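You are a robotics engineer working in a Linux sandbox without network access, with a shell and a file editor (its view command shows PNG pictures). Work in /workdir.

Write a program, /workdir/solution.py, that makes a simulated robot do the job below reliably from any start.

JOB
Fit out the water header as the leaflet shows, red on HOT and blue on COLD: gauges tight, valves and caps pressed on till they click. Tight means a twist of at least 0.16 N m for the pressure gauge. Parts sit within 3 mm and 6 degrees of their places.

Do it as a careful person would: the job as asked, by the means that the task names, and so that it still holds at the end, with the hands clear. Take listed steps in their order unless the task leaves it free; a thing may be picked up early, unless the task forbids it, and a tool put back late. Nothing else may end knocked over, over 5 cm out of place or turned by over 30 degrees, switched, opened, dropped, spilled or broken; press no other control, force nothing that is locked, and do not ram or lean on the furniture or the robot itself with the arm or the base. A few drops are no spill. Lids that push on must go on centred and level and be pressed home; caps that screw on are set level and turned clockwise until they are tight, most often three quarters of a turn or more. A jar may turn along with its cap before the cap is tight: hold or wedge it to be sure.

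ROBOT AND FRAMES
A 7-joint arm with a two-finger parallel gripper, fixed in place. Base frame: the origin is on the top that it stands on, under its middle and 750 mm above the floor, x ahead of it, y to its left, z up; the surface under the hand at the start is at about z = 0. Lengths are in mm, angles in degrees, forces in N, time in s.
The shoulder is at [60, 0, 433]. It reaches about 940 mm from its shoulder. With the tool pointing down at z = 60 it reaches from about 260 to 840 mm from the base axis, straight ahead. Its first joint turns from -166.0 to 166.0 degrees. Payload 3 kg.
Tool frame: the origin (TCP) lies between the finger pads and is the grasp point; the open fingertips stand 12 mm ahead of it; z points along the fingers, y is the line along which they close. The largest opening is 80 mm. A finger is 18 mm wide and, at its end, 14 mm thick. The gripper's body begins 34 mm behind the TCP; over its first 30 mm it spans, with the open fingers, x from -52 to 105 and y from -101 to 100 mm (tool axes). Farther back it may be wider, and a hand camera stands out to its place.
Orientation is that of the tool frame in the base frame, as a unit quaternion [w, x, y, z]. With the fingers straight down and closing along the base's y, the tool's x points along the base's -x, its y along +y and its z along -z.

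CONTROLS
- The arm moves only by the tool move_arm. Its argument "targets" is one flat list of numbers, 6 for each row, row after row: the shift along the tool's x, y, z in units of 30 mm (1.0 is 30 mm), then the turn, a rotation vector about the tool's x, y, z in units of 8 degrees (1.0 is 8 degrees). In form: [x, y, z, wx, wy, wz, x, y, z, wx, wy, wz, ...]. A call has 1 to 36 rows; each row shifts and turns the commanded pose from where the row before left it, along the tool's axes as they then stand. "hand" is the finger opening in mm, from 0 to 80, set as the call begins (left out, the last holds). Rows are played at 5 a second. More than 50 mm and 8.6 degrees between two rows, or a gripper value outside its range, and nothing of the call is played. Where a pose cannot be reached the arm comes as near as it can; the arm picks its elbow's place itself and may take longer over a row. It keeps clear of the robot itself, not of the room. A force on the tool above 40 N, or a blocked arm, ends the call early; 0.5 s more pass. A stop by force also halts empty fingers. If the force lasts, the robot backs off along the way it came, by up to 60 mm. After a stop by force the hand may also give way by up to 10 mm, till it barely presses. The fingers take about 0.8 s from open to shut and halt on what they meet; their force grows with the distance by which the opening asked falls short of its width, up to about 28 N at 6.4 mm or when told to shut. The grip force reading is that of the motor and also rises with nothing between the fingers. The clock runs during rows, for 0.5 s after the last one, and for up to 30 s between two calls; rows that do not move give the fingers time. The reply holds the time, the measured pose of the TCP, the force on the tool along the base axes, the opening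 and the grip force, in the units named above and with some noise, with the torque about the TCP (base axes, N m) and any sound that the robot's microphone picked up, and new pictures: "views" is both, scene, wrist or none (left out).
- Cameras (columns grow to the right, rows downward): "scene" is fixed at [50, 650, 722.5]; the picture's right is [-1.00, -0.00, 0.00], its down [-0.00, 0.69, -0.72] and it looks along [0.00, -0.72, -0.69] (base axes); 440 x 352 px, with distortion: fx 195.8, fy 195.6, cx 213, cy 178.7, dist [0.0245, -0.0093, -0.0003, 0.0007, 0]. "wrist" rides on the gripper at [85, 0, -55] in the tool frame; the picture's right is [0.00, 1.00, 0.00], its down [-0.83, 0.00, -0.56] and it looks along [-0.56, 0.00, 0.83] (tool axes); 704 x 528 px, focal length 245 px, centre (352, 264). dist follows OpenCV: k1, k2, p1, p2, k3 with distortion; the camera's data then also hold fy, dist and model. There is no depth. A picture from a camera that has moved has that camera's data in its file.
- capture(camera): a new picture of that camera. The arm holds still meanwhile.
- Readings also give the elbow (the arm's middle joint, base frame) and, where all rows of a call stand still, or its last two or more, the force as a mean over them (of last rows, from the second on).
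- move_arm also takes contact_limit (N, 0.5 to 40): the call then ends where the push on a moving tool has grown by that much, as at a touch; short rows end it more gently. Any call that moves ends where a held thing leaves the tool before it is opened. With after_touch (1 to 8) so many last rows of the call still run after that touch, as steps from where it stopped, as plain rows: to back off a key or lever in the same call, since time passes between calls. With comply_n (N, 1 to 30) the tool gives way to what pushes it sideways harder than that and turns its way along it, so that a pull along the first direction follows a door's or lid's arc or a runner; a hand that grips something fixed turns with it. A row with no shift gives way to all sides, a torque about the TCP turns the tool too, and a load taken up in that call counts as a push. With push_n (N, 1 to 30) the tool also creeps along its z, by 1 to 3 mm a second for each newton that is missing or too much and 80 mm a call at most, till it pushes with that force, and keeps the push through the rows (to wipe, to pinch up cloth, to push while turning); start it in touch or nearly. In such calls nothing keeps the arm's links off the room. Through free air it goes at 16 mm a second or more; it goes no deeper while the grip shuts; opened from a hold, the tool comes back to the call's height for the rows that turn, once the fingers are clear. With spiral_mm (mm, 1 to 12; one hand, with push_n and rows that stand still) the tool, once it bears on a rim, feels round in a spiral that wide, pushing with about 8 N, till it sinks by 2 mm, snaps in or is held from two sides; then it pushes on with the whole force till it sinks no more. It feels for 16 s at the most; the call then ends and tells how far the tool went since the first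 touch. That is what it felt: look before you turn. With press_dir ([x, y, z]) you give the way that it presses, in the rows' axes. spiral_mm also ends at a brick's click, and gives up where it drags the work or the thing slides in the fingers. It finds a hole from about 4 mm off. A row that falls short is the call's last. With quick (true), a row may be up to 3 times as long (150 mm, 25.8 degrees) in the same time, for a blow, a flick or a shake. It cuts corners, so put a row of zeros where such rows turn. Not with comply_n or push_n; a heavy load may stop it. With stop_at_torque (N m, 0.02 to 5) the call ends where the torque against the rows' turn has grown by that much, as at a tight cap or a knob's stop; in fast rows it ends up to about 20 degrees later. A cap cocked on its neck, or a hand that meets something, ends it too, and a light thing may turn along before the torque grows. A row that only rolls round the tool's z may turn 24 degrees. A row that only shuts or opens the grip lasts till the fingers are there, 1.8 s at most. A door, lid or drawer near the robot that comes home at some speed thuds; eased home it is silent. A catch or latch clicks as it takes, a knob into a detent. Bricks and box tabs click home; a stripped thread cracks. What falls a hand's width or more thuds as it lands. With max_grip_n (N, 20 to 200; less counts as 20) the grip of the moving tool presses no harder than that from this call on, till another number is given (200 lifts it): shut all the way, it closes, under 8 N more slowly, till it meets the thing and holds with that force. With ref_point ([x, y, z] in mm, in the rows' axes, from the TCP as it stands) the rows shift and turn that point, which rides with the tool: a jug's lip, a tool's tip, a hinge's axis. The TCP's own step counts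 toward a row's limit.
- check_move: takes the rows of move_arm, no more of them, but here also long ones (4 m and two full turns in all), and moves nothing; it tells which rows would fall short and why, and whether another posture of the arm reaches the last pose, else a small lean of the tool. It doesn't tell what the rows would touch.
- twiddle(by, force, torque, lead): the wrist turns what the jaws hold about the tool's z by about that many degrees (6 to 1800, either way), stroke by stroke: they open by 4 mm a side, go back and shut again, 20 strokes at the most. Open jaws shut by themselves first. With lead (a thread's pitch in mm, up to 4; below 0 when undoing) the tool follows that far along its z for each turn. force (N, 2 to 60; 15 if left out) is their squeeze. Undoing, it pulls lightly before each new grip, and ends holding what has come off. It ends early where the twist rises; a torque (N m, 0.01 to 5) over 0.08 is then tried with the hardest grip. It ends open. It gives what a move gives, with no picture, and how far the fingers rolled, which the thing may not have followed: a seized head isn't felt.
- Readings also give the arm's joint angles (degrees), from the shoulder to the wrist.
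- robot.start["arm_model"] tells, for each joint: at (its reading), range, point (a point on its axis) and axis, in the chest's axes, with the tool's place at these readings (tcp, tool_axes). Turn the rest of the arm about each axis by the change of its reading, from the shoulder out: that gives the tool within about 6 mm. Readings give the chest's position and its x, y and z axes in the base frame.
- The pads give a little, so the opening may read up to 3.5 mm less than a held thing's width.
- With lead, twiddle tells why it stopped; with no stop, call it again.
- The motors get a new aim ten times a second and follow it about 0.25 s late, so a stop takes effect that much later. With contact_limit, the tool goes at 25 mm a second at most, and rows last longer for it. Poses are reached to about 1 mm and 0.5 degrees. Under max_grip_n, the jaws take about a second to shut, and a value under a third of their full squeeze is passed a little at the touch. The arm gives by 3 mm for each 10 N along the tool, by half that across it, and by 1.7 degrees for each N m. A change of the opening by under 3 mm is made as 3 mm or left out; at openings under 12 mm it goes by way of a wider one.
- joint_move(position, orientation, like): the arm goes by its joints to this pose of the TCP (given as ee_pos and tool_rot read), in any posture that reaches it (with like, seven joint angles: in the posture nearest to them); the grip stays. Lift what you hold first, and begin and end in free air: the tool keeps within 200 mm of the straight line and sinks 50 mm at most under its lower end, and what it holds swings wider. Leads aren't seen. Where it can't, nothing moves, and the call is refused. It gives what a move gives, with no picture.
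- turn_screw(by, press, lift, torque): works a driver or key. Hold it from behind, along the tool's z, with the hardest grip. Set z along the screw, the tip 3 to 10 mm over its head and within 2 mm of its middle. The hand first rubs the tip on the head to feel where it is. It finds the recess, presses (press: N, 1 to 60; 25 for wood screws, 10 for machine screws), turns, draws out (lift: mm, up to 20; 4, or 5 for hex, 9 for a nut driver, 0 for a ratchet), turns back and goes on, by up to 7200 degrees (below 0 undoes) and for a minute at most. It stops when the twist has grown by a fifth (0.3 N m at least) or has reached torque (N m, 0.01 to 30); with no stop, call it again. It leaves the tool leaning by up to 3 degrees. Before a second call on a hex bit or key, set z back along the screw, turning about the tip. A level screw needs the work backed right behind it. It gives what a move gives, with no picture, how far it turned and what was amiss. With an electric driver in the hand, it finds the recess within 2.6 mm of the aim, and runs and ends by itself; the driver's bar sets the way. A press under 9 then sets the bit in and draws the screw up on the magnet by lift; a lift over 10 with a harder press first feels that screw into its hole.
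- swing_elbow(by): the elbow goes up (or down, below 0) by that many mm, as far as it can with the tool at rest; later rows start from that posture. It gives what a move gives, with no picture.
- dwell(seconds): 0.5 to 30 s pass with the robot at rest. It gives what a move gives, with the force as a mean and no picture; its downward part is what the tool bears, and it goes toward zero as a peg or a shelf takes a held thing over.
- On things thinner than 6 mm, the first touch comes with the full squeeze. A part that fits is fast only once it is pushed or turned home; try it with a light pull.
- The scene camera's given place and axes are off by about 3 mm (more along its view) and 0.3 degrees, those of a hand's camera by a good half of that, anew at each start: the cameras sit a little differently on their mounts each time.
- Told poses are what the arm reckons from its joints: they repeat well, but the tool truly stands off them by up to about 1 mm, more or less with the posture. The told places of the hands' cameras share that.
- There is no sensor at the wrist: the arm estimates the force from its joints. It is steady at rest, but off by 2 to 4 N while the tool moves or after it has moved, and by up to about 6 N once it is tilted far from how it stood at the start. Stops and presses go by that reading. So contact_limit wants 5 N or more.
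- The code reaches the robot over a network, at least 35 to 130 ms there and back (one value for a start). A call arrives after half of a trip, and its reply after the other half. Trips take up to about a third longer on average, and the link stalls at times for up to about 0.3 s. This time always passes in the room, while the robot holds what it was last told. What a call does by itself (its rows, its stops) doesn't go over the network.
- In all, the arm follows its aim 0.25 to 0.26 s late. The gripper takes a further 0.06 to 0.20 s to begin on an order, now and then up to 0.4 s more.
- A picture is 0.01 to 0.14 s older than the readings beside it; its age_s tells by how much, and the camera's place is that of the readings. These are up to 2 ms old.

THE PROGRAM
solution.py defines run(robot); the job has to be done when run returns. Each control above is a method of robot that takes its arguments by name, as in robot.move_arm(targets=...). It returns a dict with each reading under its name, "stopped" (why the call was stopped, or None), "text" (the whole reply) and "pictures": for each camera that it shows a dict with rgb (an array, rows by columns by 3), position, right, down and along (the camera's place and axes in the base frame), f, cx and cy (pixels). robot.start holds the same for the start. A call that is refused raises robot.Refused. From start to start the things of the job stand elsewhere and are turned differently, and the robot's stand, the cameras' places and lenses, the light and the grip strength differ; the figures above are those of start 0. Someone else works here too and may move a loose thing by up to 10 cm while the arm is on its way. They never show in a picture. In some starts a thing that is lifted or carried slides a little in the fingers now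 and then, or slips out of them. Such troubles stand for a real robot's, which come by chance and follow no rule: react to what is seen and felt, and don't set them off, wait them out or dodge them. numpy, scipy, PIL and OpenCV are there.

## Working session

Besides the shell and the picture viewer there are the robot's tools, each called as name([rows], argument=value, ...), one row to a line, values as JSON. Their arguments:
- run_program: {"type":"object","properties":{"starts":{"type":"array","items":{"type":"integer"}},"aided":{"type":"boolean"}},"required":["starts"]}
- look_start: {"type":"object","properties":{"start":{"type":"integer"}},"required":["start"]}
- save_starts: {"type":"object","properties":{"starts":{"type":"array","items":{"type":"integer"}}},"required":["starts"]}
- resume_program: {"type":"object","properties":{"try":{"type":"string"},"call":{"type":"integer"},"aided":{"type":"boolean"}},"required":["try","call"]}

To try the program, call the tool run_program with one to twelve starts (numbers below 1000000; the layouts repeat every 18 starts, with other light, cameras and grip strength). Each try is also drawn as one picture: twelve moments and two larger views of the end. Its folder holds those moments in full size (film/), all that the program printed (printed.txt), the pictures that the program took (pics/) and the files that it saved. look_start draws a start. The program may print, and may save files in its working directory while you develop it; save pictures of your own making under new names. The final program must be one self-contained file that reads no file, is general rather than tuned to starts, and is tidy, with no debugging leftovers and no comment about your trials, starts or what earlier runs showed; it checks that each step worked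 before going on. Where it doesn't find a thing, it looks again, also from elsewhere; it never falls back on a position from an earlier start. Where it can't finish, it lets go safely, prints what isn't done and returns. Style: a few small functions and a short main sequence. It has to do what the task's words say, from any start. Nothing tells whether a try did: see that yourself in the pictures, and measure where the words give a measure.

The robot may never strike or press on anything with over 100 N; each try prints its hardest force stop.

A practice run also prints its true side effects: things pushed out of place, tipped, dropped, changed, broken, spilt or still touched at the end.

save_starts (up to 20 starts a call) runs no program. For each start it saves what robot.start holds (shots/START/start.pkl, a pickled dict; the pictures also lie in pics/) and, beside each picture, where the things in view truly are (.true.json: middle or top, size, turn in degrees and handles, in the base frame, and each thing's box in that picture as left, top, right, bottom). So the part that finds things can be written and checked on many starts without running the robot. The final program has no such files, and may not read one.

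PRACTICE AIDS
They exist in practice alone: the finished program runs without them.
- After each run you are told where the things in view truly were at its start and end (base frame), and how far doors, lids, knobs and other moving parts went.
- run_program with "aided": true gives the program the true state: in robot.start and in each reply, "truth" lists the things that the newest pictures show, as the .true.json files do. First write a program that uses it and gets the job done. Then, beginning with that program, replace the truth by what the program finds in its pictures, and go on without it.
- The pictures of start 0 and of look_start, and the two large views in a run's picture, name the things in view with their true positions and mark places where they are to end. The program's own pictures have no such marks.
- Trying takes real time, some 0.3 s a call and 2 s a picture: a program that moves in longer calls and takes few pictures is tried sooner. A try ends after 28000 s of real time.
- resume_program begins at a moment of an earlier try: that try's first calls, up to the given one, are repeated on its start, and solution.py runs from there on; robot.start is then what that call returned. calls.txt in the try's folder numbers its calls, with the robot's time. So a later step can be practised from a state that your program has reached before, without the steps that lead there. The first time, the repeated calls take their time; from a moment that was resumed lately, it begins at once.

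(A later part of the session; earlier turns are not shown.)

run_program(starts=[7,17,9,3,4,13,8,0,2], aided=true)

```text
start 7: the program ran to its end; ended at 50 s after 38 calls; force stops 0; side effects: none; picture: runs/034_start7/film.png
truly, at the start (base frame, mm): red pipe stub middle [435.0, -50.0, 45.0], turned -90.0 degrees; red pipe stub middle [435.0, 0.0, 45.0], turned -90.0 degrees; red pipe stub middle [435.0, 50.0, 45.0], turned -90.0 degrees; blue pipe stub middle [399.0, -529.0, 45.0], turned -102.0 degrees; blue pipe stub middle [388.0, -577.0, 45.0], turned -102.0 degrees; blue pipe stub middle [377.0, -626.0, 45.0], turned -102.0 degrees; red valve middle [288.0, -283.0, 11.0], turned 98.0 degrees; test cap middle [309.0, -167.0, 14.0], turned -19.0 degrees; red valve middle [257.0, 135.0, 11.0], turned -28.0 degrees; test cap middle [507.0, -51.0, 14.0], turned 59.0 degrees; red valve middle [498.0, 13.0, 11.0], turned -148.0 degrees; test cap middle [335.0, -40.0, 14.0], turned -94.0 degrees; blue valve middle [288.0, -241.0, 11.0], turned -79.0 degrees; test cap middle [155.0, -383.0, 14.0], turned 32.0 degrees; blue valve middle [252.0, -388.0, 11.0], turned 68.0 degrees; test cap middle [495.0, -624.0, 14.0], turned -156.0 degrees
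truly, at the end (base frame, mm): red pipe stub middle [435.0, -50.0, 45.0], turned -90.0 degrees; red pipe stub middle [435.0, 0.0, 45.0], turned -90.0 degrees; red pipe stub middle [435.0, 50.0, 45.0], turned -90.0 degrees; blue pipe stub middle [399.0, -529.0, 45.0], turned -102.0 degrees; blue pipe stub middle [388.0, -577.0, 45.0], turned -102.0 degrees; blue pipe stub middle [377.0, -626.0, 45.0], turned -102.0 degrees; red valve middle [288.0, -283.0, 11.0], turned 98.0 degrees; test cap middle [309.0, -167.0, 14.0], turned -19.0 degrees; red valve middle [257.0, 135.0, 11.0], turned -28.0 degrees; test cap middle [507.0, -51.0, 14.0], turned 59.0 degrees; red valve middle [498.0, 13.0, 11.0], turned -148.0 degrees; test cap middle [335.0, -40.0, 14.0], turned -94.0 degrees; blue valve middle [288.0, -241.0, 11.0], turned -79.0 degrees; test cap middle [155.0, -383.0, 14.0], turned 32.0 degrees; blue valve middle [252.0, -388.0, 11.0], turned 68.0 degrees; test cap middle [495.0, -624.0, 14.0], turned -156.0 degrees
calls 38 t 49.6 cpu 20 knocks 0 pics 12 missing {}

start 17: the program ran to its end; ended at 48 s after 37 calls; force stops 0; side effects: none; picture: runs/034_start17/film.png
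truly, at the start (base frame, mm): red pipe stub middle [435.0, -50.0, 45.0], turned -90.0 degrees; red pipe stub middle [435.0, 0.0, 45.0], turned -90.0 degrees; red pipe stub middle [435.0, 50.0, 45.0], turned -90.0 degrees; blue pipe stub middle [447.0, -531.0, 45.0], turned -71.0 degrees; blue pipe stub middle [463.0, -578.0, 45.0], turned -71.0 degrees; blue pipe stub middle [480.0, -626.0, 45.0], turned -71.0 degrees; red valve middle [305.0, 19.0, 11.0], turned 76.0 degrees; test cap middle [311.0, -285.0, 14.0], turned -72.0 degrees; red valve middle [228.0, -136.0, 11.0], turned -176.0 degrees; test cap middle [492.0, -93.0, 14.0], turned 8.0 degrees; red valve middle [330.0, -213.0, 12.0], turned -41.0 degrees; test cap middle [304.0, -51.0, 14.0], turned -24.0 degrees; blue valve middle [301.0, -602.0, 11.0], turned -109.0 degrees; test cap middle [212.0, -346.0, 14.0], turned -162.0 degrees; blue valve middle [289.0, -467.0, 11.0], turned -88.0 degrees; test cap middle [287.0, -404.0, 14.0], turned -168.0 degrees
truly, at the end (base frame, mm): red pipe stub middle [435.0, -50.0, 45.0], turned -90.0 degrees; red pipe stub middle [435.0, 0.0, 45.0], turned -90.0 degrees; red pipe stub middle [435.0, 50.0, 45.0], turned -90.0 degrees; blue pipe stub middle [447.0, -531.0, 45.0], turned -71.0 degrees; blue pipe stub middle [463.0, -578.0, 45.0], turned -71.0 degrees; blue pipe stub middle [480.0, -626.0, 45.0], turned -71.0 degrees; red valve middle [305.0, 19.0, 11.0], turned 76.0 degrees; test cap middle [311.0, -285.0, 14.0], turned -72.0 degrees; red valve middle [228.0, -136.0, 11.0], turned -176.0 degrees; test cap middle [492.0, -93.0, 14.0], turned 8.0 degrees; red valve middle [330.0, -213.0, 12.0], turned -41.0 degrees; test cap middle [304.0, -51.0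, 14.0], turned -24.0 degrees; blue valve middle [301.0, -602.0, 11.0], turned -109.0 degrees; test cap middle [212.0, -346.0, 14.0], turned -162.0 degrees; blue valve middle [289.0, -467.0, 11.0], turned -88.0 degrees; test cap middle [287.0, -404.0, 14.0], turned -168.0 degrees
calls 37 t 47.9 cpu 19 knocks 0 pics 12 missing {}

start 9: the program ran to its end; ended at 50 s after 37 calls; force stops 0; side effects: none; picture: runs/034_start9/film.png
truly, at the start (base frame, mm): red pipe stub middle [426.0, -9.0, 45.0], turned -97.0 degrees; red pipe stub middle [432.0, 41.0, 45.0], turned -97.0 degrees; red pipe stub middle [438.0, 90.0, 45.0], turned -97.0 degrees; blue pipe stub middle [407.0, -478.0, 45.0], turned -101.0 degrees; blue pipe stub middle [397.0, -527.0, 45.0], turned -101.0 degrees; blue pipe stub middle [388.0, -576.0, 45.0], turned -101.0 degrees; red valve middle [518.0, 88.0, 11.0], turned 143.0 degrees; test cap middle [477.0, 219.0, 14.0], turned 157.0 degrees; red valve middle [296.0, -81.0, 11.0], turned 118.0 degrees; test cap middle [213.0, 171.0, 14.0], turned 3.0 degrees; red valve middle [515.0, -17.0, 11.0], turned -176.0 degrees; test cap middle [322.0, 121.0, 14.0], turned -123.0 degrees; blue valve middle [333.0, -281.0, 12.0], turned -15.0 degrees; test cap middle [207.0, -314.0, 14.0], turned 87.0 degrees; blue valve middle [326.0, -734.0, 11.0], turned 180.0 degrees; blue valve middle [266.0, -503.0, 11.0], turned -179.0 degrees
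truly, at the end (base frame, mm): red pipe stub middle [426.0, -9.0, 45.0], turned -97.0 degrees; red pipe stub middle [432.0, 41.0, 45.0], turned -97.0 degrees; red pipe stub middle [438.0, 90.0, 45.0], turned -97.0 degrees; blue pipe stub middle [388.0, -576.0, 45.0], turned -101.0 degrees; red valve middle [518.0, 88.0, 11.0], turned 143.0 degrees; test cap middle [477.0, 219.0, 14.0], turned 157.0 degrees; red valve middle [296.0, -81.0, 11.0], turned 118.0 degrees; test cap middle [213.0, 171.0, 14.0], turned 3.0 degrees; red valve middle [515.0, -17.0, 11.0], turned -176.0 degrees; test cap middle [322.0, 121.0, 14.0], turned -123.0 degrees; blue valve middle [333.0, -281.0, 12.0], turned -15.0 degrees; test cap middle [207.0, -314.0, 14.0], turned 87.0 degrees; blue valve middle [326.0, -734.0, 11.0], turned 180.0 degrees; blue valve middle [266.0, -503.0, 11.0], turned -179.0 degrees; test cap middle [483.0, -515.0, 14.0], turned -139.0 degrees; pressure gauge middle [405.0, 197.0, 19.0], turned -145.0 degrees
calls 37 t 49.5 cpu 20 knocks 0 pics 12 missing {}

start 3: the program ran to its end; ended at 45 s after 36 calls; force stops 0; side effects: none; picture: runs/034_start3/film.png
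truly, at the start (base frame, mm): red pipe stub middle [108.0, 277.0, 45.0], turned -22.0 degrees; red pipe stub middle [62.0, 295.0, 45.0], turned -22.0 degrees; red pipe stub middle [16.0, 314.0, 45.0], turned -22.0 degrees; blue pipe stub middle [470.0, 448.0, 45.0], turned -11.0 degrees; blue pipe stub middle [519.0, 438.0, 45.0], turned -11.0 degrees; blue pipe stub middle [568.0, 429.0, 45.0], turned -11.0 degrees; red valve middle [258.0, 265.0, 11.0], turned -129.0 degrees; test cap middle [-128.0, 371.0, 14.0], turned 98.0 degrees; red valve middle [15.0, 415.0, 11.0], turned 151.0 degrees; test cap middle [333.0, 310.0, 14.0], turned 100.0 degrees; red valve middle [-218.0, 403.0, 11.0], turned 97.0 degrees; test cap middle [-76.0, 395.0, 14.0], turned -128.0 degrees; blue valve middle [672.0, 327.0, 11.0], turned 156.0 degrees; test cap middle [496.0, 316.0, 14.0], turned 55.0 degrees; blue valve middle [521.0, 175.0, 11.0], turned -172.0 degrees; test cap middle [526.0, 249.0, 14.0], turned 29.0 degrees
truly, at the end (base frame, mm): red pipe stub middle [108.0, 277.0, 45.0], turned -22.0 degrees; red pipe stub middle [62.0, 295.0, 45.0], turned -22.0 degrees; red pipe stub middle [16.0, 314.0, 45.0], turned -22.0 degrees; blue pipe stub middle [470.0, 448.0, 45.0], turned -11.0 degrees; blue pipe stub middle [519.0, 438.0, 45.0], turned -11.0 degrees; blue pipe stub middle [568.0, 429.0, 45.0], turned -11.0 degrees; red valve middle [258.0, 265.0, 11.0], turned -129.0 degrees; test cap middle [-128.0, 371.0, 14.0], turned 98.0 degrees; red valve middle [15.0, 415.0, 11.0], turned 151.0 degrees; test cap middle [333.0, 310.0, 14.0], turned 100.0 degrees; red valve middle [-218.0, 403.0, 11.0], turned 97.0 degrees; test cap middle [-76.0, 395.0, 14.0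], turned -128.0 degrees; blue valve middle [672.0, 327.0, 11.0], turned 156.0 degrees; test cap middle [496.0, 316.0, 14.0], turned 55.0 degrees; blue valve middle [521.0, 175.0, 11.0], turned -172.0 degrees; test cap middle [526.0, 249.0, 14.0], turned 29.0 degrees
calls 36 t 44.6 cpu 20 knocks 0 pics 12 missing {}

start 4: the program ran to its end; ended at 47 s after 36 calls; force stops 0; side effects: none; picture: runs/034_start4/film.png
truly, at the start (base frame, mm): red pipe stub middle [392.0, 214.0, 45.0], turned -49.0 degrees; red pipe stub middle [359.0, 252.0, 45.0], turned -49.0 degrees; red pipe stub middle [326.0, 290.0, 45.0], turned -49.0 degrees; blue pipe stub middle [754.0, -78.0, 45.0], turned -38.0 degrees; blue pipe stub middle [793.0, -109.0, 45.0], turned -38.0 degrees; blue pipe stub middle [833.0, -139.0, 45.0], turned -38.0 degrees; red valve middle [328.0, -121.0, 11.0], turned 24.0 degrees; test cap middle [537.0, -58.0, 14.0], turned 34.0 degrees; red valve middle [154.0, 398.0, 11.0], turned 143.0 degrees; test cap middle [267.0, 58.0, 14.0], turned -7.0 degrees; red valve middle [388.0, 342.0, 11.0], turned 4.0 degrees; test cap middle [285.0, 133.0, 14.0], turned 9.0 degrees; blue valve middle [628.0, -211.0, 11.0], turned 58.0 degrees; test cap middle [495.0, -25.0, 14.0], turned -101.0 degrees; blue valve middle [684.0, -158.0, 11.0], turned 151.0 degrees; test cap middle [603.0, -371.0, 14.0], turned 171.0 degrees
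truly, at the end (base frame, mm): red pipe stub middle [392.0, 214.0, 45.0], turned -49.0 degrees; red pipe stub middle [359.0, 252.0, 45.0], turned -49.0 degrees; red pipe stub middle [326.0, 290.0, 45.0], turned -49.0 degrees; blue pipe stub middle [754.0, -78.0, 45.0], turned -38.0 degrees; blue pipe stub middle [793.0, -109.0, 45.0], turned -38.0 degrees; blue pipe stub middle [833.0, -139.0, 45.0], turned -38.0 degrees; red valve middle [328.0, -121.0, 11.0], turned 24.0 degrees; test cap middle [537.0, -58.0, 14.0], turned 34.0 degrees; red valve middle [154.0, 398.0, 11.0], turned 143.0 degrees; test cap middle [267.0, 58.0, 14.0], turned -7.0 degrees; red valve middle [388.0, 342.0, 11.0], turned 4.0 degrees; test cap middle [285.0, 133.0, 14.0], turned 9.0 degrees; blue valve middle [628.0, -211.0, 11.0], turned 58.0 degrees; test cap middle [495.0, -25.0, 14.0], turned -101.0 degrees; blue valve middle [684.0, -158.0, 11.0], turned 151.0 degrees; test cap middle [603.0, -371.0, 14.0], turned 171.0 degrees
calls 36 t 46.7 cpu 21 knocks 0 pics 12 missing {}

start 13: the program ran to its end; ended at 48 s after 36 calls; force stops 0; side effects: none; picture: runs/034_start13/film.png
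truly, at the start (base frame, mm): red pipe stub middle [390.0, 221.0, 45.0], turned -46.0 degrees; red pipe stub middle [355.0, 257.0, 45.0], turned -46.0 degrees; red pipe stub middle [321.0, 293.0, 45.0], turned -46.0 degrees; blue pipe stub middle [739.0, -135.0, 45.0], turned -48.0 degrees; blue pipe stub middle [772.0, -172.0, 45.0], turned -48.0 degrees; blue pipe stub middle [806.0, -209.0, 45.0], turned -48.0 degrees; red valve middle [435.0, 301.0, 11.0], turned 147.0 degrees; test cap middle [396.0, -31.0, 14.0], turned -132.0 degrees; red valve middle [115.0, 334.0, 11.0], turned -48.0 degrees; test cap middle [260.0, 427.0, 14.0], turned 4.0 degrees; red valve middle [297.0, 90.0, 11.0], turned 34.0 degrees; test cap middle [244.0, 238.0, 14.0], turned -169.0 degrees; blue valve middle [549.0, -225.0, 11.0], turned 95.0 degrees; test cap middle [665.0, -351.0, 14.0], turned -17.0 degrees; blue valve middle [738.0, -404.0, 11.0], turned -124.0 degrees; test cap middle [661.0, -150.0, 14.0], turned -92.0 degrees
truly, at the end (base frame, mm): red pipe stub middle [390.0, 221.0, 45.0], turned -46.0 degrees; red pipe stub middle [355.0, 257.0, 45.0], turned -46.0 degrees; red pipe stub middle [321.0, 293.0, 45.0], turned -46.0 degrees; blue pipe stub middle [739.0, -135.0, 45.0], turned -48.0 degrees; blue pipe stub middle [772.0, -172.0, 45.0], turned -48.0 degrees; blue pipe stub middle [806.0, -209.0, 45.0], turned -48.0 degrees; red valve middle [435.0, 301.0, 11.0], turned 147.0 degrees; test cap middle [396.0, -31.0, 14.0], turned -132.0 degrees; red valve middle [115.0, 334.0, 11.0], turned -48.0 degrees; test cap middle [260.0, 427.0, 14.0], turned 4.0 degrees; red valve middle [297.0, 90.0, 11.0], turned 34.0 degrees; test cap middle [244.0, 238.0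, 14.0], turned -169.0 degrees; blue valve middle [549.0, -225.0, 11.0], turned 95.0 degrees; test cap middle [665.0, -351.0, 14.0], turned -17.0 degrees; blue valve middle [738.0, -404.0, 11.0], turned -124.0 degrees; test cap middle [661.0, -150.0, 14.0], turned -92.0 degrees
calls 36 t 48.0 cpu 19 knocks 0 pics 12 missing {}

start 8: the program ran to its end; ended at 47 s after 37 calls; force stops 0; side effects: none; picture: runs/034_start8/film.png
truly, at the start (base frame, mm): red pipe stub middle [315.0, 212.0, 45.0], turned -96.0 degrees; red pipe stub middle [320.0, 262.0, 45.0], turned -96.0 degrees; red pipe stub middle [326.0, 311.0, 45.0], turned -96.0 degrees; blue pipe stub middle [468.0, -200.0, 45.0], turned -105.0 degrees; blue pipe stub middle [456.0, -248.0, 45.0], turned -105.0 degrees; blue pipe stub middle [443.0, -297.0, 45.0], turned -105.0 degrees; red valve middle [413.0, 383.0, 11.0], turned -19.0 degrees; test cap middle [254.0, 142.0, 14.0], turned -136.0 degrees; red valve middle [425.0, 526.0, 11.0], turned -24.0 degrees; test cap middle [335.0, 85.0, 14.0], turned 178.0 degrees; red valve middle [504.0, 276.0, 11.0], turned -92.0 degrees; test cap middle [334.0, 152.0, 14.0], turned 152.0 degrees; blue valve middle [208.0, -444.0, 11.0], turned -148.0 degrees; test cap middle [256.0, -70.0, 14.0], turned -176.0 degrees; blue valve middle [129.0, -193.0, 11.0], turned -70.0 degrees; test cap middle [201.0, 51.0, 14.0], turned -108.0 degrees
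truly, at the end (base frame, mm): red pipe stub middle [315.0, 212.0, 45.0], turned -96.0 degrees; red pipe stub middle [320.0, 262.0, 45.0], turned -96.0 degrees; red pipe stub middle [326.0, 311.0, 45.0], turned -96.0 degrees; blue pipe stub middle [468.0, -200.0, 45.0], turned -105.0 degrees; blue pipe stub middle [456.0, -248.0, 45.0], turned -105.0 degrees; blue pipe stub middle [443.0, -297.0, 45.0], turned -105.0 degrees; red valve middle [413.0, 383.0, 11.0], turned -19.0 degrees; test cap middle [254.0, 142.0, 14.0], turned -136.0 degrees; red valve middle [425.0, 526.0, 11.0], turned -24.0 degrees; test cap middle [335.0, 85.0, 14.0], turned 178.0 degrees; red valve middle [504.0, 276.0, 11.0], turned -92.0 degrees; test cap middle [334.0, 152.0, 14.0], turned 152.0 degrees; blue valve middle [208.0, -444.0, 11.0], turned -148.0 degrees; test cap middle [256.0, -70.0, 14.0], turned -176.0 degrees; blue valve middle [129.0, -193.0, 11.0], turned -70.0 degrees; test cap middle [201.0, 51.0, 14.0], turned -108.0 degrees
calls 37 t 47.1 cpu 18 knocks 0 pics 12 missing {}

start 0: the program ran to its end; ended at 45 s after 36 calls; force stops 0; side effects: none; picture: runs/034_start0/film.png
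truly, at the start (base frame, mm): red pipe stub middle [168.0, 206.0, 45.0], turned -54.0 degrees; red pipe stub middle [138.0, 247.0, 45.0], turned -54.0 degrees; red pipe stub middle [108.0, 287.0, 45.0], turned -54.0 degrees; blue pipe stub middle [613.0, -141.0, 45.0], turned -49.0 degrees; blue pipe stub middle [645.0, -179.0, 45.0], turned -49.0 degrees; blue pipe stub middle [678.0, -217.0, 45.0], turned -49.0 degrees; red valve middle [290.0, -40.0, 11.0], turned 161.0 degrees; test cap middle [-44.0, 380.0, 14.0], turned -163.0 degrees; red valve middle [368.0, 22.0, 11.0], turned -43.0 degrees; test cap middle [303.0, 236.0, 14.0], turned 136.0 degrees; red valve middle [107.0, 422.0, 11.0], turned -120.0 degrees; test cap middle [259.0, 317.0, 14.0], turned -18.0 degrees; blue valve middle [649.0, -36.0, 11.0], turned -48.0 degrees; test cap middle [419.0, -134.0, 14.0], turned 32.0 degrees; blue valve middle [676.0, -342.0, 11.0], turned -168.0 degrees; test cap middle [436.0, -38.0, 14.0], turned -14.0 degrees
truly, at the end (base frame, mm): red pipe stub middle [168.0, 206.0, 45.0], turned -54.0 degrees; red pipe stub middle [138.0, 247.0, 45.0], turned -54.0 degrees; red pipe stub middle [108.0, 287.0, 45.0], turned -54.0 degrees; blue pipe stub middle [613.0, -141.0, 45.0], turned -49.0 degrees; blue pipe stub middle [645.0, -179.0, 45.0], turned -49.0 degrees; red valve middle [290.0, -40.0, 11.0], turned 161.0 degrees; test cap middle [-44.0, 380.0, 14.0], turned -163.0 degrees; red valve middle [368.0, 22.0, 11.0], turned -43.0 degrees; test cap middle [303.0, 236.0, 14.0], turned 136.0 degrees; red valve middle [107.0, 422.0, 11.0], turned -120.0 degrees; test cap middle [259.0, 317.0, 14.0], turned -18.0 degrees; blue valve middle [649.0, -36.0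, 11.0], turned -48.0 degrees; blue valve middle [676.0, -342.0, 11.0], turned -168.0 degrees; test cap middle [436.0, -38.0, 14.0], turned -14.0 degrees; pressure gauge middle [235.0, 415.0, 19.0], turned 106.0 degrees; pipe block middle [138.0, 247.0, 12.0], turned -54.0 degrees
calls 36 t 45.3 cpu 19 knocks 0 pics 12 missing {}

start 2: the program ran to its end; ended at 48 s after 36 calls; force stops 0; side effects: none; picture: runs/034_start2/film.png
truly, at the start (base frame, mm): red pipe stub middle [166.0, 449.0, 45.0], turned -45.0 degrees; red pipe stub middle [131.0, 484.0, 45.0], turned -45.0 degrees; red pipe stub middle [95.0, 520.0, 45.0], turned -45.0 degrees; blue pipe stub middle [508.0, 85.0, 45.0], turned -45.0 degrees; blue pipe stub middle [543.0, 50.0, 45.0], turned -45.0 degrees; blue pipe stub middle [579.0, 15.0, 45.0], turned -45.0 degrees; red valve middle [191.0, 206.0, 11.0], turned -109.0 degrees; test cap middle [42.0, 329.0, 14.0], turned -72.0 degrees; red valve middle [93.0, 632.0, 11.0], turned -87.0 degrees; test cap middle [244.0, 460.0, 14.0], turned 42.0 degrees; red valve middle [205.0, 524.0, 11.0], turned -90.0 degrees; test cap middle [-63.0, 400.0, 14.0], turned 99.0 degrees; blue valve middle [560.0, 156.0, 11.0], turned -46.0 degrees; test cap middle [373.0, 86.0, 14.0], turned 79.0 degrees; blue valve middle [698.0, 20.0, 11.0], turned -5.0 degrees; test cap middle [267.0, 90.0, 14.0], turned 77.0 degrees
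truly, at the end (base frame, mm): red pipe stub middle [166.0, 449.0, 45.0], turned -45.0 degrees; red pipe stub middle [131.0, 484.0, 45.0], turned -45.0 degrees; red pipe stub middle [95.0, 520.0, 45.0], turned -45.0 degrees; blue pipe stub middle [508.0, 85.0, 45.0], turned -45.0 degrees; blue pipe stub middle [543.0, 50.0, 45.0], turned -45.0 degrees; blue pipe stub middle [579.0, 15.0, 45.0], turned -45.0 degrees; red valve middle [191.0, 206.0, 11.0], turned -109.0 degrees; test cap middle [42.0, 329.0, 14.0], turned -72.0 degrees; red valve middle [93.0, 632.0, 11.0], turned -87.0 degrees; test cap middle [244.0, 460.0, 14.0], turned 42.0 degrees; red valve middle [205.0, 524.0, 11.0], turned -90.0 degrees; test cap middle [-63.0, 400.0, 14.0], turned 99.0 degrees; blue valve middle [560.0, 156.0, 11.0], turned -46.0 degrees; test cap middle [373.0, 86.0, 14.0], turned 79.0 degrees; blue valve middle [698.0, 20.0, 11.0], turned -5.0 degrees; test cap middle [267.0, 90.0, 14.0], turned 77.0 degrees
calls 36 t 48.0 cpu 19 knocks 0 pics 12 missing {}
```

```bash
cd /workdir; grep -H "   header" runs/034_*/log.txt; for n in 9 10 11 17 1 14; do echo == $n; grep -v "^ " runs/033_start$n/log.txt | grep -v "^take.*True$" | cut -c1-170 | tail -32; done
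```

```text
runs/034_start0/log.txt:   header [14841.45] [20726.77] [418.2  135.1   -0.41]
runs/034_start0/log.txt:   header [115474.42] [175909.75] [418.2  134.3   -0.13]
runs/034_start13/log.txt:   header [12315.81] [17190.78] [518.02  98.97  -0.94]
runs/034_start13/log.txt:   header [120054.02] [175220.28] [517.78  97.65   4.07]
runs/034_start17/log.txt:   header [11937.4] [21346.27] [ 440.95 -248.15   -1.46]
runs/034_start17/log.txt:   header [111141.35] [168894.31] [ 441.   -248.28   -2.22]
runs/034_start2/log.txt:   header [18980.9] [26481.4] [313.72 312.25  -4.8 ]
runs/034_start2/log.txt:   header [96106.44] [142721.35] [312.28 312.8   -6.92]
runs/034_start3/log.txt:   header [15627.02] [23912.66] [200.85 440.79  -2.78]
runs/034_start3/log.txt:   header [108608.03] [164444.51] [200.08 441.26  -4.29]
runs/034_start4/log.txt:   header [11927.46] [17131.64] [522.27 101.07   0.11]
runs/034_start4/log.txt:   header [110822.34] [172815.51] [522.09 100.97   1.02]
runs/034_start7/log.txt:   header [12783.82] [21421.06] [ 439.05 -251.26   -0.7 ]
runs/034_start7/log.txt:   header [114757.32] [170150.81] [ 439.11 -249.93    0.19]
runs/034_start8/log.txt:   header [14097.32] [20826.47] [438.48  98.77   1.11]
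runs/034_start8/log.txt:   header [108939.25] [159929.38] [438.66  98.11   1.35]
runs/034_start9/log.txt:   header [13939.03] [21176.24] [ 442.1  -199.04   -0.48]
runs/034_start9/log.txt:   header [119350.96] [177308.72] [ 441.74 -199.16   -1.9 ]
== 9
header [ 440.35 -199.84] -90.01401593705471 missing {}
take red valve on HOT outlet 1 [-285.41   82.02   14.06] 89 [ 28. -36.   0.   0.   0.  18.   0.] 15.3 False
take red valve on HOT outlet 1 [ 255.76 -324.48   13.67] 90 [ 48.  45. -45.   0.   0.  18.   0.] 8.0 False
The red valve on HOT outlet 1: the part slipped out of the fingers.
take red valve on HOT outlet 1 [ 254.21 -323.12   13.99] 90 [ 48.  48. -45.   0.   0.  18.   0.] 8.3 False
take red valve on HOT outlet 2 [-114.79 -142.23   13.84] 91 [  5.  29. -30.   0.   0.  18.   0.] 15.9 False
take red valve on HOT outlet 2 [-182.6    80.34   13.77] 91 [ 5. 94.  0. -8.  0. 10.  0.] 19.4 False
The red valve on HOT outlet 2: the fingers did not get hold of the red valve.
take red valve on HOT outlet 2 [-114.7  -142.     12.91] 90 [ 48.  29. -15.  -8.   0.  10.   0.] 19.7 False
take red valve on HOT outlet 2 [-183.19   80.47   13.82] 91 [  5. 274.   0.   8.   0.  10.   0.] 20.2 False
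take red valve on HOT outlet 2 [ 255.3  -325.22   13.72] 90 [ 48.  46. -45.   0.   0.  18.   0.] 8.1 False
take red valve on HOT outlet 3 [-114.96 -141.5    12.62] 89 [ 28. -61. -15.   0.   0.  18.   0.] 22.4 False
take red valve on HOT outlet 3 [ 254.93 -324.84   13.66] 90 [ 48.  30. -45.   0.   0.  18.   0.] 8.0 False
take blue valve on COLD outlet 1 [ 534.65 -108.74   12.84] 92 [ 48.  90. -30.   0.   0.  18.   0.] 9.0 False
MOVED blue valve [ 115.56 -495.3    28.5 ]
take blue valve on COLD outlet 2 [ 302.77 -168.54   14.44] 90 [ 52. 272.   0.   0.   0.  18.   0.] 10.7 False
take blue valve on COLD outlet 2 [ 275.17 -285.1    13.71] 90 [ 48.  45. -45.   0.   0.  18.   0.] 8.0 False
take blue valve on COLD outlet 3 [  79.75 -112.7    13.68] 90 [ 28. -11.   0.   0.   0.  18.   0.] 16.8 False
take blue valve on COLD outlet 3 [ 275.54 -223.88   13.72] 90 [  52. -105.  -45.    0.    0.   18.    0.] 8.6 False
The red stub on HOT outlet 1: the red stub sits askew in the fingers.
take cap on COLD outlet 3 [-370.98 -225.81   13.56] 0 [ 16.  33. -45.   0.   0.  18.   0.] 8.0 False
All parts are fitted.
calls 795 t 1366.5 cpu 115
== 10
header [440.71  99.76] -90.04678898619527 missing {}
clear cap [ 103.1  -152.42   13.56] (16.5, 12.910147905088678, -30, 0, 0, 18, 0)
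take gauge on COLD [ 211.18 -141.67   19.45] 0 [ 28. 275. -30.   0.   0.  18.   0.] 8.3 False
take red valve on HOT outlet 1 [-414.54   76.86   13.52] 89 [ 52. 178. -45.   0.   0.  18.   0.] 9.2 False
take red valve on HOT outlet 2 [-313.23 -214.78   15.87] 90 [50. 79.  0.  0.  0. 18.  0.] 10.3 False
take red valve on HOT outlet 2 [-312.38 -215.04   15.94] 89 [ 5. 79.  0.  0.  0. 18.  0.] 11.1 False
take red valve on HOT outlet 2 [-285.84 -185.07   13.73] 90 [ 48. 179. -45.   0.   0.  18.   0.] 8.0 False
take red valve on HOT outlet 3 [-182.8    68.56   13.41] 90 [ 52. -10. -15.   0.   0.  10.   0.] 15.9 False
take red valve on HOT outlet 3 [-283.93 -185.31   13.68] 90 [ 48.  76. -45.   0.   0.  18.   0.] 8.0 False
take blue valve on COLD outlet 1 [ 385.71 -336.8    13.57] 90 [ 48. -22. -45.   0.   0.  18.   0.] 8.0 False
take blue valve on COLD outlet 2 [600.24  -5.08  13.93] 88 [ 48. -17. -30.   0.   0.  18.   0.] 8.6 False
MOVED blue valve [ 334.91 -435.86   28.5 ]
take blue valve on COLD outlet 3 [484.67  43.03  14.3 ] 88 [52. -8.  0.  0.  0. 18.  0.] 10.9 False
take blue valve on COLD outlet 3 [ 534.97 -385.45   13.69] 90 [ 48. -15. -45.   0.   0.  18.   0.] 8.0 False
MOVED blue valve [  54.82 -434.9    13.69]
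take blue valve on COLD outlet 3 [ 543.03 -386.77   12.78] 90 [ 48. -14. -45.   0.   0.  18.   0.] 8.0 False
The cap on COLD outlet 3: the fingers did not get hold of the cap.
take cap on COLD outlet 3 [  16.88 -155.44   13.66] 0 [ 16. 109. -45.   0.   0.  18.   0.] 15.9 False
All parts are fitted.
calls 747 t 1272.4 cpu 104
== 11
header [453.37 169.1 ] -45.042860656655805 missing {}
clear cap [179.53 -99.88  13.53] (16.5, 49.20054678089453, 0, 0, 2.5, 10, 0)
take gauge on COLD [-301.74 -167.27   19.35] 0 [ 28.  49. -30.   0.   0.  10.   0.] 11.3 False
take red valve on HOT outlet 1 [-486.28   -5.58   13.45] 90 [  48. -165.  -45.    0.    0.   18.    0.] 8.0 False
take red valve on HOT outlet 2 [-257.34   60.4    13.55] 90 [ 52.  86. -15.   0.   0.  18.   0.] 14.0 False
take red valve on HOT outlet 2 [-445.22 -124.52   13.7 ] 90 [  48. -149.  -45.    0.    0.   18.    0.] 8.0 False
take red valve on HOT outlet 3 [ -24.21 -132.71   14.18] 90 [ 28.  68. -15.   0.   2.  10.   0.] 18.8 False
take red valve on HOT outlet 3 [-445.16 -144.2    13.66] 90 [ 48. 165. -45.   0.   0.  18.   0.] 8.0 False
take blue valve on COLD outlet 1 [  97.69 -230.42   14.42] 90 [ 48. 101. -45.   0.   0.  18.   0.] 8.1 False
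take blue valve on COLD outlet 2 [ 312.21 -137.93   13.98] 90 [ 52. 321.   0.   0.   0.  18.   0.] 10.6 False
take blue valve on COLD outlet 2 [ 214.48 -224.61   13.71] 90 [  48. -133.  -45.    0.    0.   18.    0.] 8.0 False
take blue valve on COLD outlet 3 [503.55 -92.7   14.24] 89 [52. 43.  0.  0.  0. 18.  0.] 10.8 False
take blue valve on COLD outlet 3 [ 215.17 -224.32   13.69] 90 [ 48.  29. -45.   0.   0.  18.   0.] 8.0 False
MOVED blue valve [ 446.68 -141.66   13.69]
take blue valve on COLD outlet 3 [ 223.64 -227.29   12.46] 89 [ 48.  30. -45.   0.   0.  18.   0.] 8.0 False
The cap on COLD outlet 1: the fingers did not get hold of the cap.
MOVED cap [ 666.15 -235.14   13.9 ]
take cap on COLD outlet 2 [ -76.13 -214.28   13.52] 0 [ 16. 338. -45.   0.   0.  18.   0.] 8.6 False
All parts are fitted.
calls 774 t 1299.8 cpu 108
== 17
header [ 440.38 -247.56] -89.68927821015434 missing {}
clear cap [-156.51   51.54   13.55] (16.5, 270.2723995666214, 0, 0, 0, 10, 0)
take gauge on COLD [ 550.48 -116.66   19.38] 0 [ 28.  95. -30.   0.   0.  18.   0.] 9.1 False
MOVED gauge [ 326.71 -798.66   19.38]
take gauge on COLD [ 553.4  -121.93   20.21] 0 [ 28.  95. -30.   0.   0.  18.   0.] 9.4 False
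take red valve on HOT outlet 1 [-264.62 -136.32   14.03] 91 [ 48. -13. -30.   0.   0.  18.   0.] 9.5 False
NOT HOME red valve on HOT outlet 1 True
take red valve on HOT outlet 2 [ -41.15 -113.95   14.44] 91 [  48. -129.  -45.    8.    0.   10.    0.] 15.2 False
take red valve on HOT outlet 3 [-113.96 -206.26   14.47] 90 [  5. 275. -45.   0.   0.  18.   0.] 14.2 False
take red valve on HOT outlet 3 [ 134.89 -444.53   13.71] 90 [ 48. 150. -45.   0.   0.  18.   0.] 8.0 False
take blue valve on COLD outlet 1 [ 461.69 -154.99   13.65] 88 [48. 17. 30.  0.  0. 18.  0.] 8.3 False
MOVED blue valve [ 287.9  -710.08   13.65]
take blue valve on COLD outlet 1 [ 461.65 -159.97   15.31] 89 [48. 20. 30.  0.  0. 18.  0.] 8.9 False
take blue valve on COLD outlet 2 [ 212.1  -151.26   14.04] 89 [  48. -178.  -30.    0.    0.   18.    0.] 9.1 False
take blue valve on COLD outlet 3 [ 347.54 -137.81   13.46] 90 [ 48. 162. -45.   0.   0.  18.   0.] 8.0 False
MOVED blue stub [ 481.7  -623.53   44.99]
All parts are fitted.
calls 717 t 1232.4 cpu 87
== 1
header [452.87 169.12] -44.98038632598104 missing {}
clear cap [ -67.97 -147.9    13.52] (16.5, 285.9742802668099, -30, 0, 0, 18, 0)
take red valve on HOT outlet 1 [  -0.   -150.53   13.75] 90 [ 48. -73. -30.   0.   0.  18.   0.] 9.0 False
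MOVED red valve [ 290.77 -298.07   28.5 ]
take red valve on HOT outlet 2 [-246.3    23.27   14.47] 90 [  5. 109.   0.   0.   0.  18.   0.] 10.9 False
take red valve on HOT outlet 2 [-445.5  -104.88   13.71] 90 [ 48. -15. -45.   0.   0.  18.   0.] 8.0 False
take red valve on HOT outlet 3 [-337.37   73.62   14.17] 90 [  5. 108.  15.   0.   0.  18.   0.] 12.2 False
take red valve on HOT outlet 3 [-445.38 -104.75   13.7 ] 90 [ 48. 164. -45.   0.   0.  18.   0.] 8.0 False
take blue valve on COLD outlet 1 [ 513.68 -114.7    15.85] 90 [ 48.  98. -30.   0.   0.  18.   0.] 8.6 False
MOVED blue valve [ 672.75 -310.87   28.5 ]
take blue valve on COLD outlet 2 [  62.28 -234.52   14.05] 90 [ 48. 114.  30.   0.   0.  18.   0.] 10.2 False
take blue valve on COLD outlet 3 [ 294.08 -302.03   14.3 ] 90 [52. -1.  0.  0.  0. 18.  0.] 10.6 False
take blue valve on COLD outlet 3 [ 255.23 -344.63   13.7 ] 90 [ 48.  -1. -45.   0.   0.  18.   0.] 8.0 False
MOVED blue valve [ 389.8  -255.06   13.7 ]
take blue valve on COLD outlet 3 [ 260.61 -350.55   13.31] 90 [ 48.  -1. -45.   0.   0.  18.   0.] 8.0 False
All parts are fitted.
calls 689 t 1197.1 cpu 101
== 14
header [487.6  133.77] -45.02935691976545 missing {}
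take gauge on COLD [-141.53 -203.23   19.51] 0 [ 28. 334. -45.   0.   0.  18.   0.] 8.8 False
MOVED gauge [243.79  90.26  19.51]
take gauge on COLD [-140.23 -263.05   19.43] 0 [ 28.  14. -45.   0.   0.  18.   0.] 11.5 False
MOVED gauge [202.39  47.07  19.43]
take gauge on COLD [-139.97 -272.59   20.09] 0 [ 28.  14. -45.   0.   0.  18.   0.] 12.7 False
take red valve on HOT outlet 1 [ -93.57 -118.69   14.72] 90 [ 50. 354. -15.   0.   0.  18.   0.] 14.0 False
take red valve on HOT outlet 1 [ 254.93 -324.87   13.71] 90 [  48. -149.  -45.    0.    0.   18.    0.] 8.0 False
take red valve on HOT outlet 2 [-317.77  101.26   14.74] 90 [ 28. 233. -15.   0.   0.  18.   0.] 16.6 False
take red valve on HOT outlet 2 [ 255.18 -324.56   13.7 ] 90 [  48. -150.  -45.    0.    0.   18.    0.] 8.0 False
take red valve on HOT outlet 3 [-205.38   88.16   14.96] 90 [ 28. 196.   0.   0.   0.  18.   0.] 18.3 False
take red valve on HOT outlet 3 [ 254.71 -324.9    13.68] 90 [52. 30.  0.  0.  0. 18.  0.] 30.6 False
take red valve on HOT outlet 3 [ 255.32 -324.39   13.68] 90 [ 48.  29. -45.   0.   0.  18.   0.] 8.0 False
MOVED red valve [ 438.55 -276.13   13.68]
take red valve on HOT outlet 3 [ 263.36 -326.58   12.62] 90 [ 48.  28. -45.   0.   0.  18.   0.] 8.0 False
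take blue valve on COLD outlet 1 [ 410.86 -207.26   14.19] 90 [ 48.  82. -30.   0.   0.  18.   0.] 9.3 False
MOVED blue valve [ 452.68 -290.8    28.5 ]
take blue valve on COLD outlet 2 [ 102.96 -252.73   14.59] 90 [ 48. 311. -15.   0.   0.  18.   0.] 11.1 False
take blue valve on COLD outlet 2 [ 102.55 -252.96   14.99] 90 [  5. 311.   0.   0.   0.  18.   0.] 11.2 False
take blue valve on COLD outlet 2 [ 235.23 -304.74   13.71] 90 [ 48.  90. -45.   0.   0.  18.   0.] 8.0 False
take blue valve on COLD outlet 3 [508.04 -90.05  13.88] 90 [52. 77.  0. -8.  0. 10.  0.] 13.7 False
take blue valve on COLD outlet 3 [ 275.45 -324.82   13.68] 90 [ 48.  74. -45.   0.   0.  18.   0.] 8.0 False
take cap on COLD outlet 3 [-315.54 -174.15   13.55] 0 [ 16.  75. -45.   0.   0.  18.   0.] 9.5 False
All parts are fitted.
calls 782 t 1298.2 cpu 101
```

```bash
cd /workdir; for n in 10 11 9; do echo == $n; grep -B14 -A3 "did not get hold" runs/033_start$n/log.txt | cut -c1-200; done; grep -B6 -A22 "NOT HOME" runs/033_start17/log.txt | cut -c1-180
```

```text
== 10
 #690 move_arm {'hand': 44.0} t 1189.4 p [ -0.1 -39.9 176.9] F [1.6, 0.1, -0.2] gap 43.5 j [ 15   4   1 164   2  12  16]  
 #691 move_arm {} t 1191.0 p [  0.5 -42.  219.3] F [1.8, -0.1, -1.3] gap 43.5 j [ 15  -6   1 165   2  21  16]  
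 #692 picture 95
   on seat 0.89 0.52 0.75
   seen cap on COLD outlet 2 [-0.93 -0.06  1.12] [-0.12 -0.69 -2.09]
take cap on COLD outlet 3 [  16.88 -155.74   13.6 ] 0 [ 16. 331. -15.   0.   0.  18.   0.] 9.8 True
 #693 move_arm {} t 1193.2 p [  0.1 -41.4 235.8] F [2.4, 1.2, 0.1] gap 43.5 j [ 15  -9   1 164   2  25  16]  
 #694 joint_move {} t 1194.5 p [  -0.2 -108.1  235. ] F [3.1, 0.8, -1.1] gap 43.5 j [ 16 -15   0 168  17  39  31]  
 #695 move_arm {} t 1196.0 p [  17.6 -154.9   85.1] F [1.6, 1.3, 0.1] gap 43.5 j [ 13  22  14 164  68   8 -13]  
 #696 picture 96
   closer 1.38 1.38
 #697 move_arm {} t 1197.7 p [  17.1 -155.    70.1] F [1.8, 0.5, -0.2] gap 43.5 j [ 10  27  17 161  72   5 -19]  
 #698 move_arm {'contact_limit': 8} t 1201.1 p [  17.7 -154.8   39.8] F [0.9, 1.0, -0.7] gap 43.5 j [  2  37  23 154  92  -2 -41] stopped in row 11: the arm was blocked (forearm on something outside);
 #699 move_arm {'hand': 44.0} t 1201.8 p [  17.6 -154.7   39.9] F [0.8, 0.8, -0.5] gap 43.5 j [  2  37  23 154  91  -2 -41]  {'hardest press of base, trunk or arm so far': '37 N', 'stops so far': '1'}
The cap on COLD outlet 3: the fingers did not get hold of the cap.
 #700 move_arm {} t 1202.8 p [  17.5 -154.6   79.8] F [2.1, -0.7, -0.3] gap 43.5 j [ 11  24  16 163  72   6 -19]  {'hardest press of base, trunk or arm so far': '37 N', 'stops so far': '1'}
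take cap on COLD outlet 3 [  16.88 -155.44   13.66] 0 [ 16. 109. -45.   0.   0.  18.   0.] 15.9 False
 #701 joint_move {} t 1206.1 p [  12.1 -139.4  129.3] F [1.8, 2.1, -0.6] gap 43.5 j [ 21   9   4 169  48  15   5]  {'hardest press of base, trunk or arm so far': '37 N', 'stops so far': '1'}
== 11
 #672 move_arm {'hand': 44.0} t 1147.6 p [ 76.3  43.  176.5] F [1.1, 1.4, -2.7] gap 44.2 j [ 17  20   0 137   0  23 -30]  
 #673 move_arm {} t 1149.1 p [ 76.6  42.6 221.2] F [2.4, 0.5, -1.6] gap 44.2 j [ 16  13   0 138   0  29 -30]  
 #674 picture 89
   on seat 0.87 0.99 0.79
   seen cap on HOT outlet 3 [ 0.1  -0.51  0.79] [0.06 0.32 0.32]
take cap on COLD outlet 1 [ 435.87 -135.87   13.55] 0 [ 16. 338.   0.   0.   0.  18.   0.] 1.2 True
 #675 joint_move {} t 1155.5 p [ 435.4 -134.7  135.2] F [0.6, 0.4, -0.9] gap 44.2 j [-21  43   0 102   0  35   1]  
 #676 move_arm {} t 1157.5 p [ 436.6 -135.5   85.8] F [1.1, 0.3, 0.2] gap 44.2 j [-21  49   0 100   0  32   1]  
 #677 picture 90
   closer 1.66 1.66
 #678 move_arm {} t 1158.6 p [ 437.  -135.4   71. ] F [-0.1, 0.2, 0.2] gap 44.2 j [-21  51   0  98   0  31   1]  
 #679 move_arm {'contact_limit': 8} t 1161.6 p [ 436.5 -135.2   21.5] F [0.2, 0.6, -1.5] gap 44.2 j [-21  58   0  94   0  28   1]  
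 #680 move_arm {'hand': 0.0} t 1162.8 p [ 436.5 -135.2   21.4] F [0.3, 0.6, -1.3] gap 0.0 j [-21  58   0  94   0  28   1]  
 #681 move_arm {'hand': 44.0} t 1164.1 p [ 436.5 -135.2   21.4] F [0.3, 0.7, -1.4] gap 44.1 j [-21  58   0  94   0  28   1]  
The cap on COLD outlet 1: the fingers did not get hold of the cap.
 #682 move_arm {} t 1165.1 p [ 436.3 -135.1   60.8] F [0.3, 1.3, -1.3] gap 44.1 j [-21  52   0  98   1  30   1]  
take cap on COLD outlet 1 [ 436.39 -135.06   13.9 ] 0 [ 16. 129.   0.   0.   0.  18.   0.] 1.2 True
 #683 joint_move {} t 1170.0 p [ 436.7 -134.9   69.3] F [1.1, 1.6, -0.1] gap 44.1 j [-22  51   1  99  -1  30 -49]  
== 9
 #163 picture 27
   closer 1.62 1.62
take red valve on HOT outlet 2 [-182.6    80.34   13.77] 91 [ 5. 94.  0. -8.  0. 10.  0.] 19.4 False
 #164 joint_move {} t 428.8 p [-104.4 -161.4  133.9] F [-2.1, 0.4, 0.1] gap 43.1 j [-15   9  -2 166 -40  34  -7]  {'stops so far': '1, the hardest at 40 N'}
 #165 move_arm {} t 429.9 p [-104.  -161.3  134.6] F [-1.1, 1.0, 0.1] gap 43.1 j [-15   9  -2 166 -40  34  -7]  {'stops so far': '1, the hardest at 40 N'}
 #166 move_arm {'hand': 35.0} t 431.0 p [-104.  -161.3  134.5] F [-1.3, 0.8, 0.0] gap 35.1 j [-15   9  -2 166 -40  34  -7]  {'stops so far': '1, the hardest at 40 N'}
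 #167 joint_move {} t 433.0 p [-141.1  -37.1  125.4] F [-2.6, 1.0, -1.7] gap 35.1 j [-12  16   1 156 -18  18 -54]  {'stops so far': '1, the hardest at 40 N'}
 #168 joint_move {} t 434.9 p [-159.1   82.   134.8] F [-1.4, -0.2, -1.5] gap 35.1 j [  -8   23    3  147    1    2 -100]  {'stops so far': '1, the hardest at 40 N'}
 #169 move_arm {} t 436.1 p [-158.9   81.8   85.4] F [-1.4, -1.4, -2.3] gap 35.1 j [  -8   32    2  144    0   -4 -100]  {'stops so far': '1, the hardest at 40 N'}
 #170 picture 28
   closer 1.51 1.51
 #171 move_arm {} t 437.4 p [-160.    81.9   70.5] F [-0.6, -1.1, -1.7] gap 35.1 j [  -8   35    2  142   -1   -6 -100]  {'stops so far': '1, the hardest at 40 N'}
 #172 move_arm {'contact_limit': 8} t 440.4 p [-160.2   82.5   24.8] F [-2.2, -1.5, -0.2] gap 35.1 j [ -8  44   2 138  -1 -10 -99] stopped in row 12: the force on the tool changed by as much as was as
 #173 move_arm {'hand': 35.0} t 441.2 p [-160.2   82.4   24.9] F [-2.1, -1.1, -0.2] gap 35.1 j [ -8  44   2 138  -1 -10 -99]  {'stops so far': '1, the hardest at 40 N'}
The red valve on HOT outlet 2: the fingers did not get hold of the red valve.
 #174 move_arm {} t 442.2 p [-159.8   82.3   64.7] F [-0.2, 0.7, -1.1] gap 35.1 j [ -8  36   2 142  -2  -6 -99]  {'stops so far': '1, the hardest at 40 N'}
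take red valve on HOT outlet 2 [-114.7  -142.     12.91] 90 [ 48.  29. -15.  -8.   0.  10.   0.] 19.7 False
 #175 move_arm {} t 444.5 p [-160.2   82.2  138.8] F [-1.0, 0.6, -0.4] gap 35.1 j [-10  22   4 147  -3   3 -98]  {'stops so far': '1, the hardest at 40 N'}
 #170 move_arm {} t 433.6 p [-72.6  41.4 108.5] F [4.6, -5.3, -2.3] gap 23.1 j [-22  27   0 143   0  10 -28]  {'stops so far': '16, the hardest at 66 N'}
 #171 move_arm {'hand': 43.0} t 435.2 p [-72.6  41.3 108.4] F [1.4, -0.1, 1.8] gap 43.2 j [-22  27   0 143   0  10 -28]  {'stops so far': '16, the hardest at 66 N'}
 #172 move_arm {} t 436.8 p [-73.5  40.5 154. ] F [-0.4, 0.7, -0.5] gap 43.2 j [-22  19   0 145   0  17 -28]  {'stops so far': '16, the hardest at 66 N'}
 #173 picture 25
   on seat 0.89 0.89 0.59
   seen red valve on HOT outlet 1 [ 0.75  0.32 -0.79] [ 0.09 -0.03  3.57]
NOT HOME red valve on HOT outlet 1 True
 #174 move_arm {} t 438.7 p [-75.3  41.7 164.1] F [0.1, 1.0, 0.5] gap 43.2 j [-21  17  -1 145   1  18 -24]  {'stops so far': '16, the hardest at 66 N'}
 #175 picture 26
   on seat 0.88 0.88 0.58
 #176 move_arm {} t 440.1 p [-74.9  40.9 158.6] F [1.2, -0.1, 2.4] gap 43.2 j [-22  18   0 145   0  18 -28]  {'stops so far': '16, the hardest at 66 N'}
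 #177 move_arm {'contact_limit': 8} t 443.1 p [-75.   41.1 109.4] F [1.4, -0.6, 0.7] gap 43.2 j [-22  27   0 143   1  11 -28]  {'stops so far': '16, the hardest at 66 N'}
 #178 move_arm {'hand': 0.0} t 444.4 p [-73.5  41.2 110. ] F [-0.2, -3.4, 1.1] gap 23.1 j [-22  26   0 143   0  11 -28]  {'stops so far': '16, the hardest at 66 N'}
 #179 move_arm {} t 445.4 p [-73.7  41.3 110.1] F [1.4, -6.0, 1.5] gap 23.1 j [-21  26  -1 143   2  11 -24]  {'stops so far': '16, the hardest at 66 N'}
 #180 move_arm {} t 446.6 p [-73.8  41.5 110. ] F [-2.8, -8.4, 10.0] gap 23.1 j [-20  27  -2 143   2  11 -24]  {'stops so far': '16, the hardest at 66 N'}
 #181 move_arm {} t 447.9 p [-74.1  42.  110. ] F [-5.0, -7.4, 17.7] gap 23.1 j [-20  27  -2 142   2  11 -24]  {'stops so far': '16, the hardest at 66 N'}
 #182 move_arm {} t 449.1 p [-74.1  42.1 109.9] F [-5.4, -9.4, 20.1] gap 23.1 j [-20  27  -2 143   2  11 -24]  {'stops so far': '16, the hardest at 66 N'}
 #183 move_arm {} t 450.3 p [-74.   42.4 109.8] F [-6.5, -11.0, 24.7] gap 23.1 j [-20  27  -2 143   2  11 -23]  {'stops so far': '16, the hardest at 66 N'}
 #184 move_arm {} t 451.5 p [-74.   42.5 109.7] F [-7.4, -12.8, 29.2] gap 23.1 j [-20  27  -2 143   2  10 -23]  {'stops so far': '16, the hardest at 66 N'}
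   pressed 55.51530243630057  29.2
 #185 move_arm {} t 452.6 p [-73.7  42.3 109.8] F [2.0, -5.1, 1.6] gap 23.1 j [-21  27  -1 143   2  10 -24]  {'stops so far': '16, the hardest at 66 N'}
 #186 move_arm {'hand': 43.0} t 454.2 p [-73.6  42.3 109.8] F [1.1, 0.5, 1.5] gap 43.2 j [-21  27  -1 143   2  10 -24]  {'stops so far': '16, the hardest at 66 N'}
 #187 move_arm {} t 455.6 p [-77.   41.7 154.2] F [0.2, 0.3, -0.5] gap 43.2 j [-21  19  -1 145   2  17 -24]  {'stops so far': '16, the hardest at 66 N'}
 #188 picture 27
   on seat 0.89 0.9 0.52
   seen red valve on HOT outlet 1 [ 0.69  0.17 -0.22] [ 1.37 -0.4  -0.76]
take red valve on HOT outlet 2 [ -41.15 -113.95   14.44] 91 [  48. -129.  -45.    8.    0.   10.    0.] 15.2 False
 #189 move_arm {'hand': 35.0} t 457.9 p [-77.   41.8 154. ] F [0.4, 0.2, -0.5] gap 35.1 j [-21  19  -1 145   2  16 -24]  {'stops so far': '16, the hardest at 66 N'}
 #190 joint_move {} t 459.5 p [-30.5 -83.5 129.4] F [0.4, -0.3, 1.1] gap 35.1 j [-39  18   0 149  37  32 -11]  {'stops so far': '16, the hardest at 66 N'}
```

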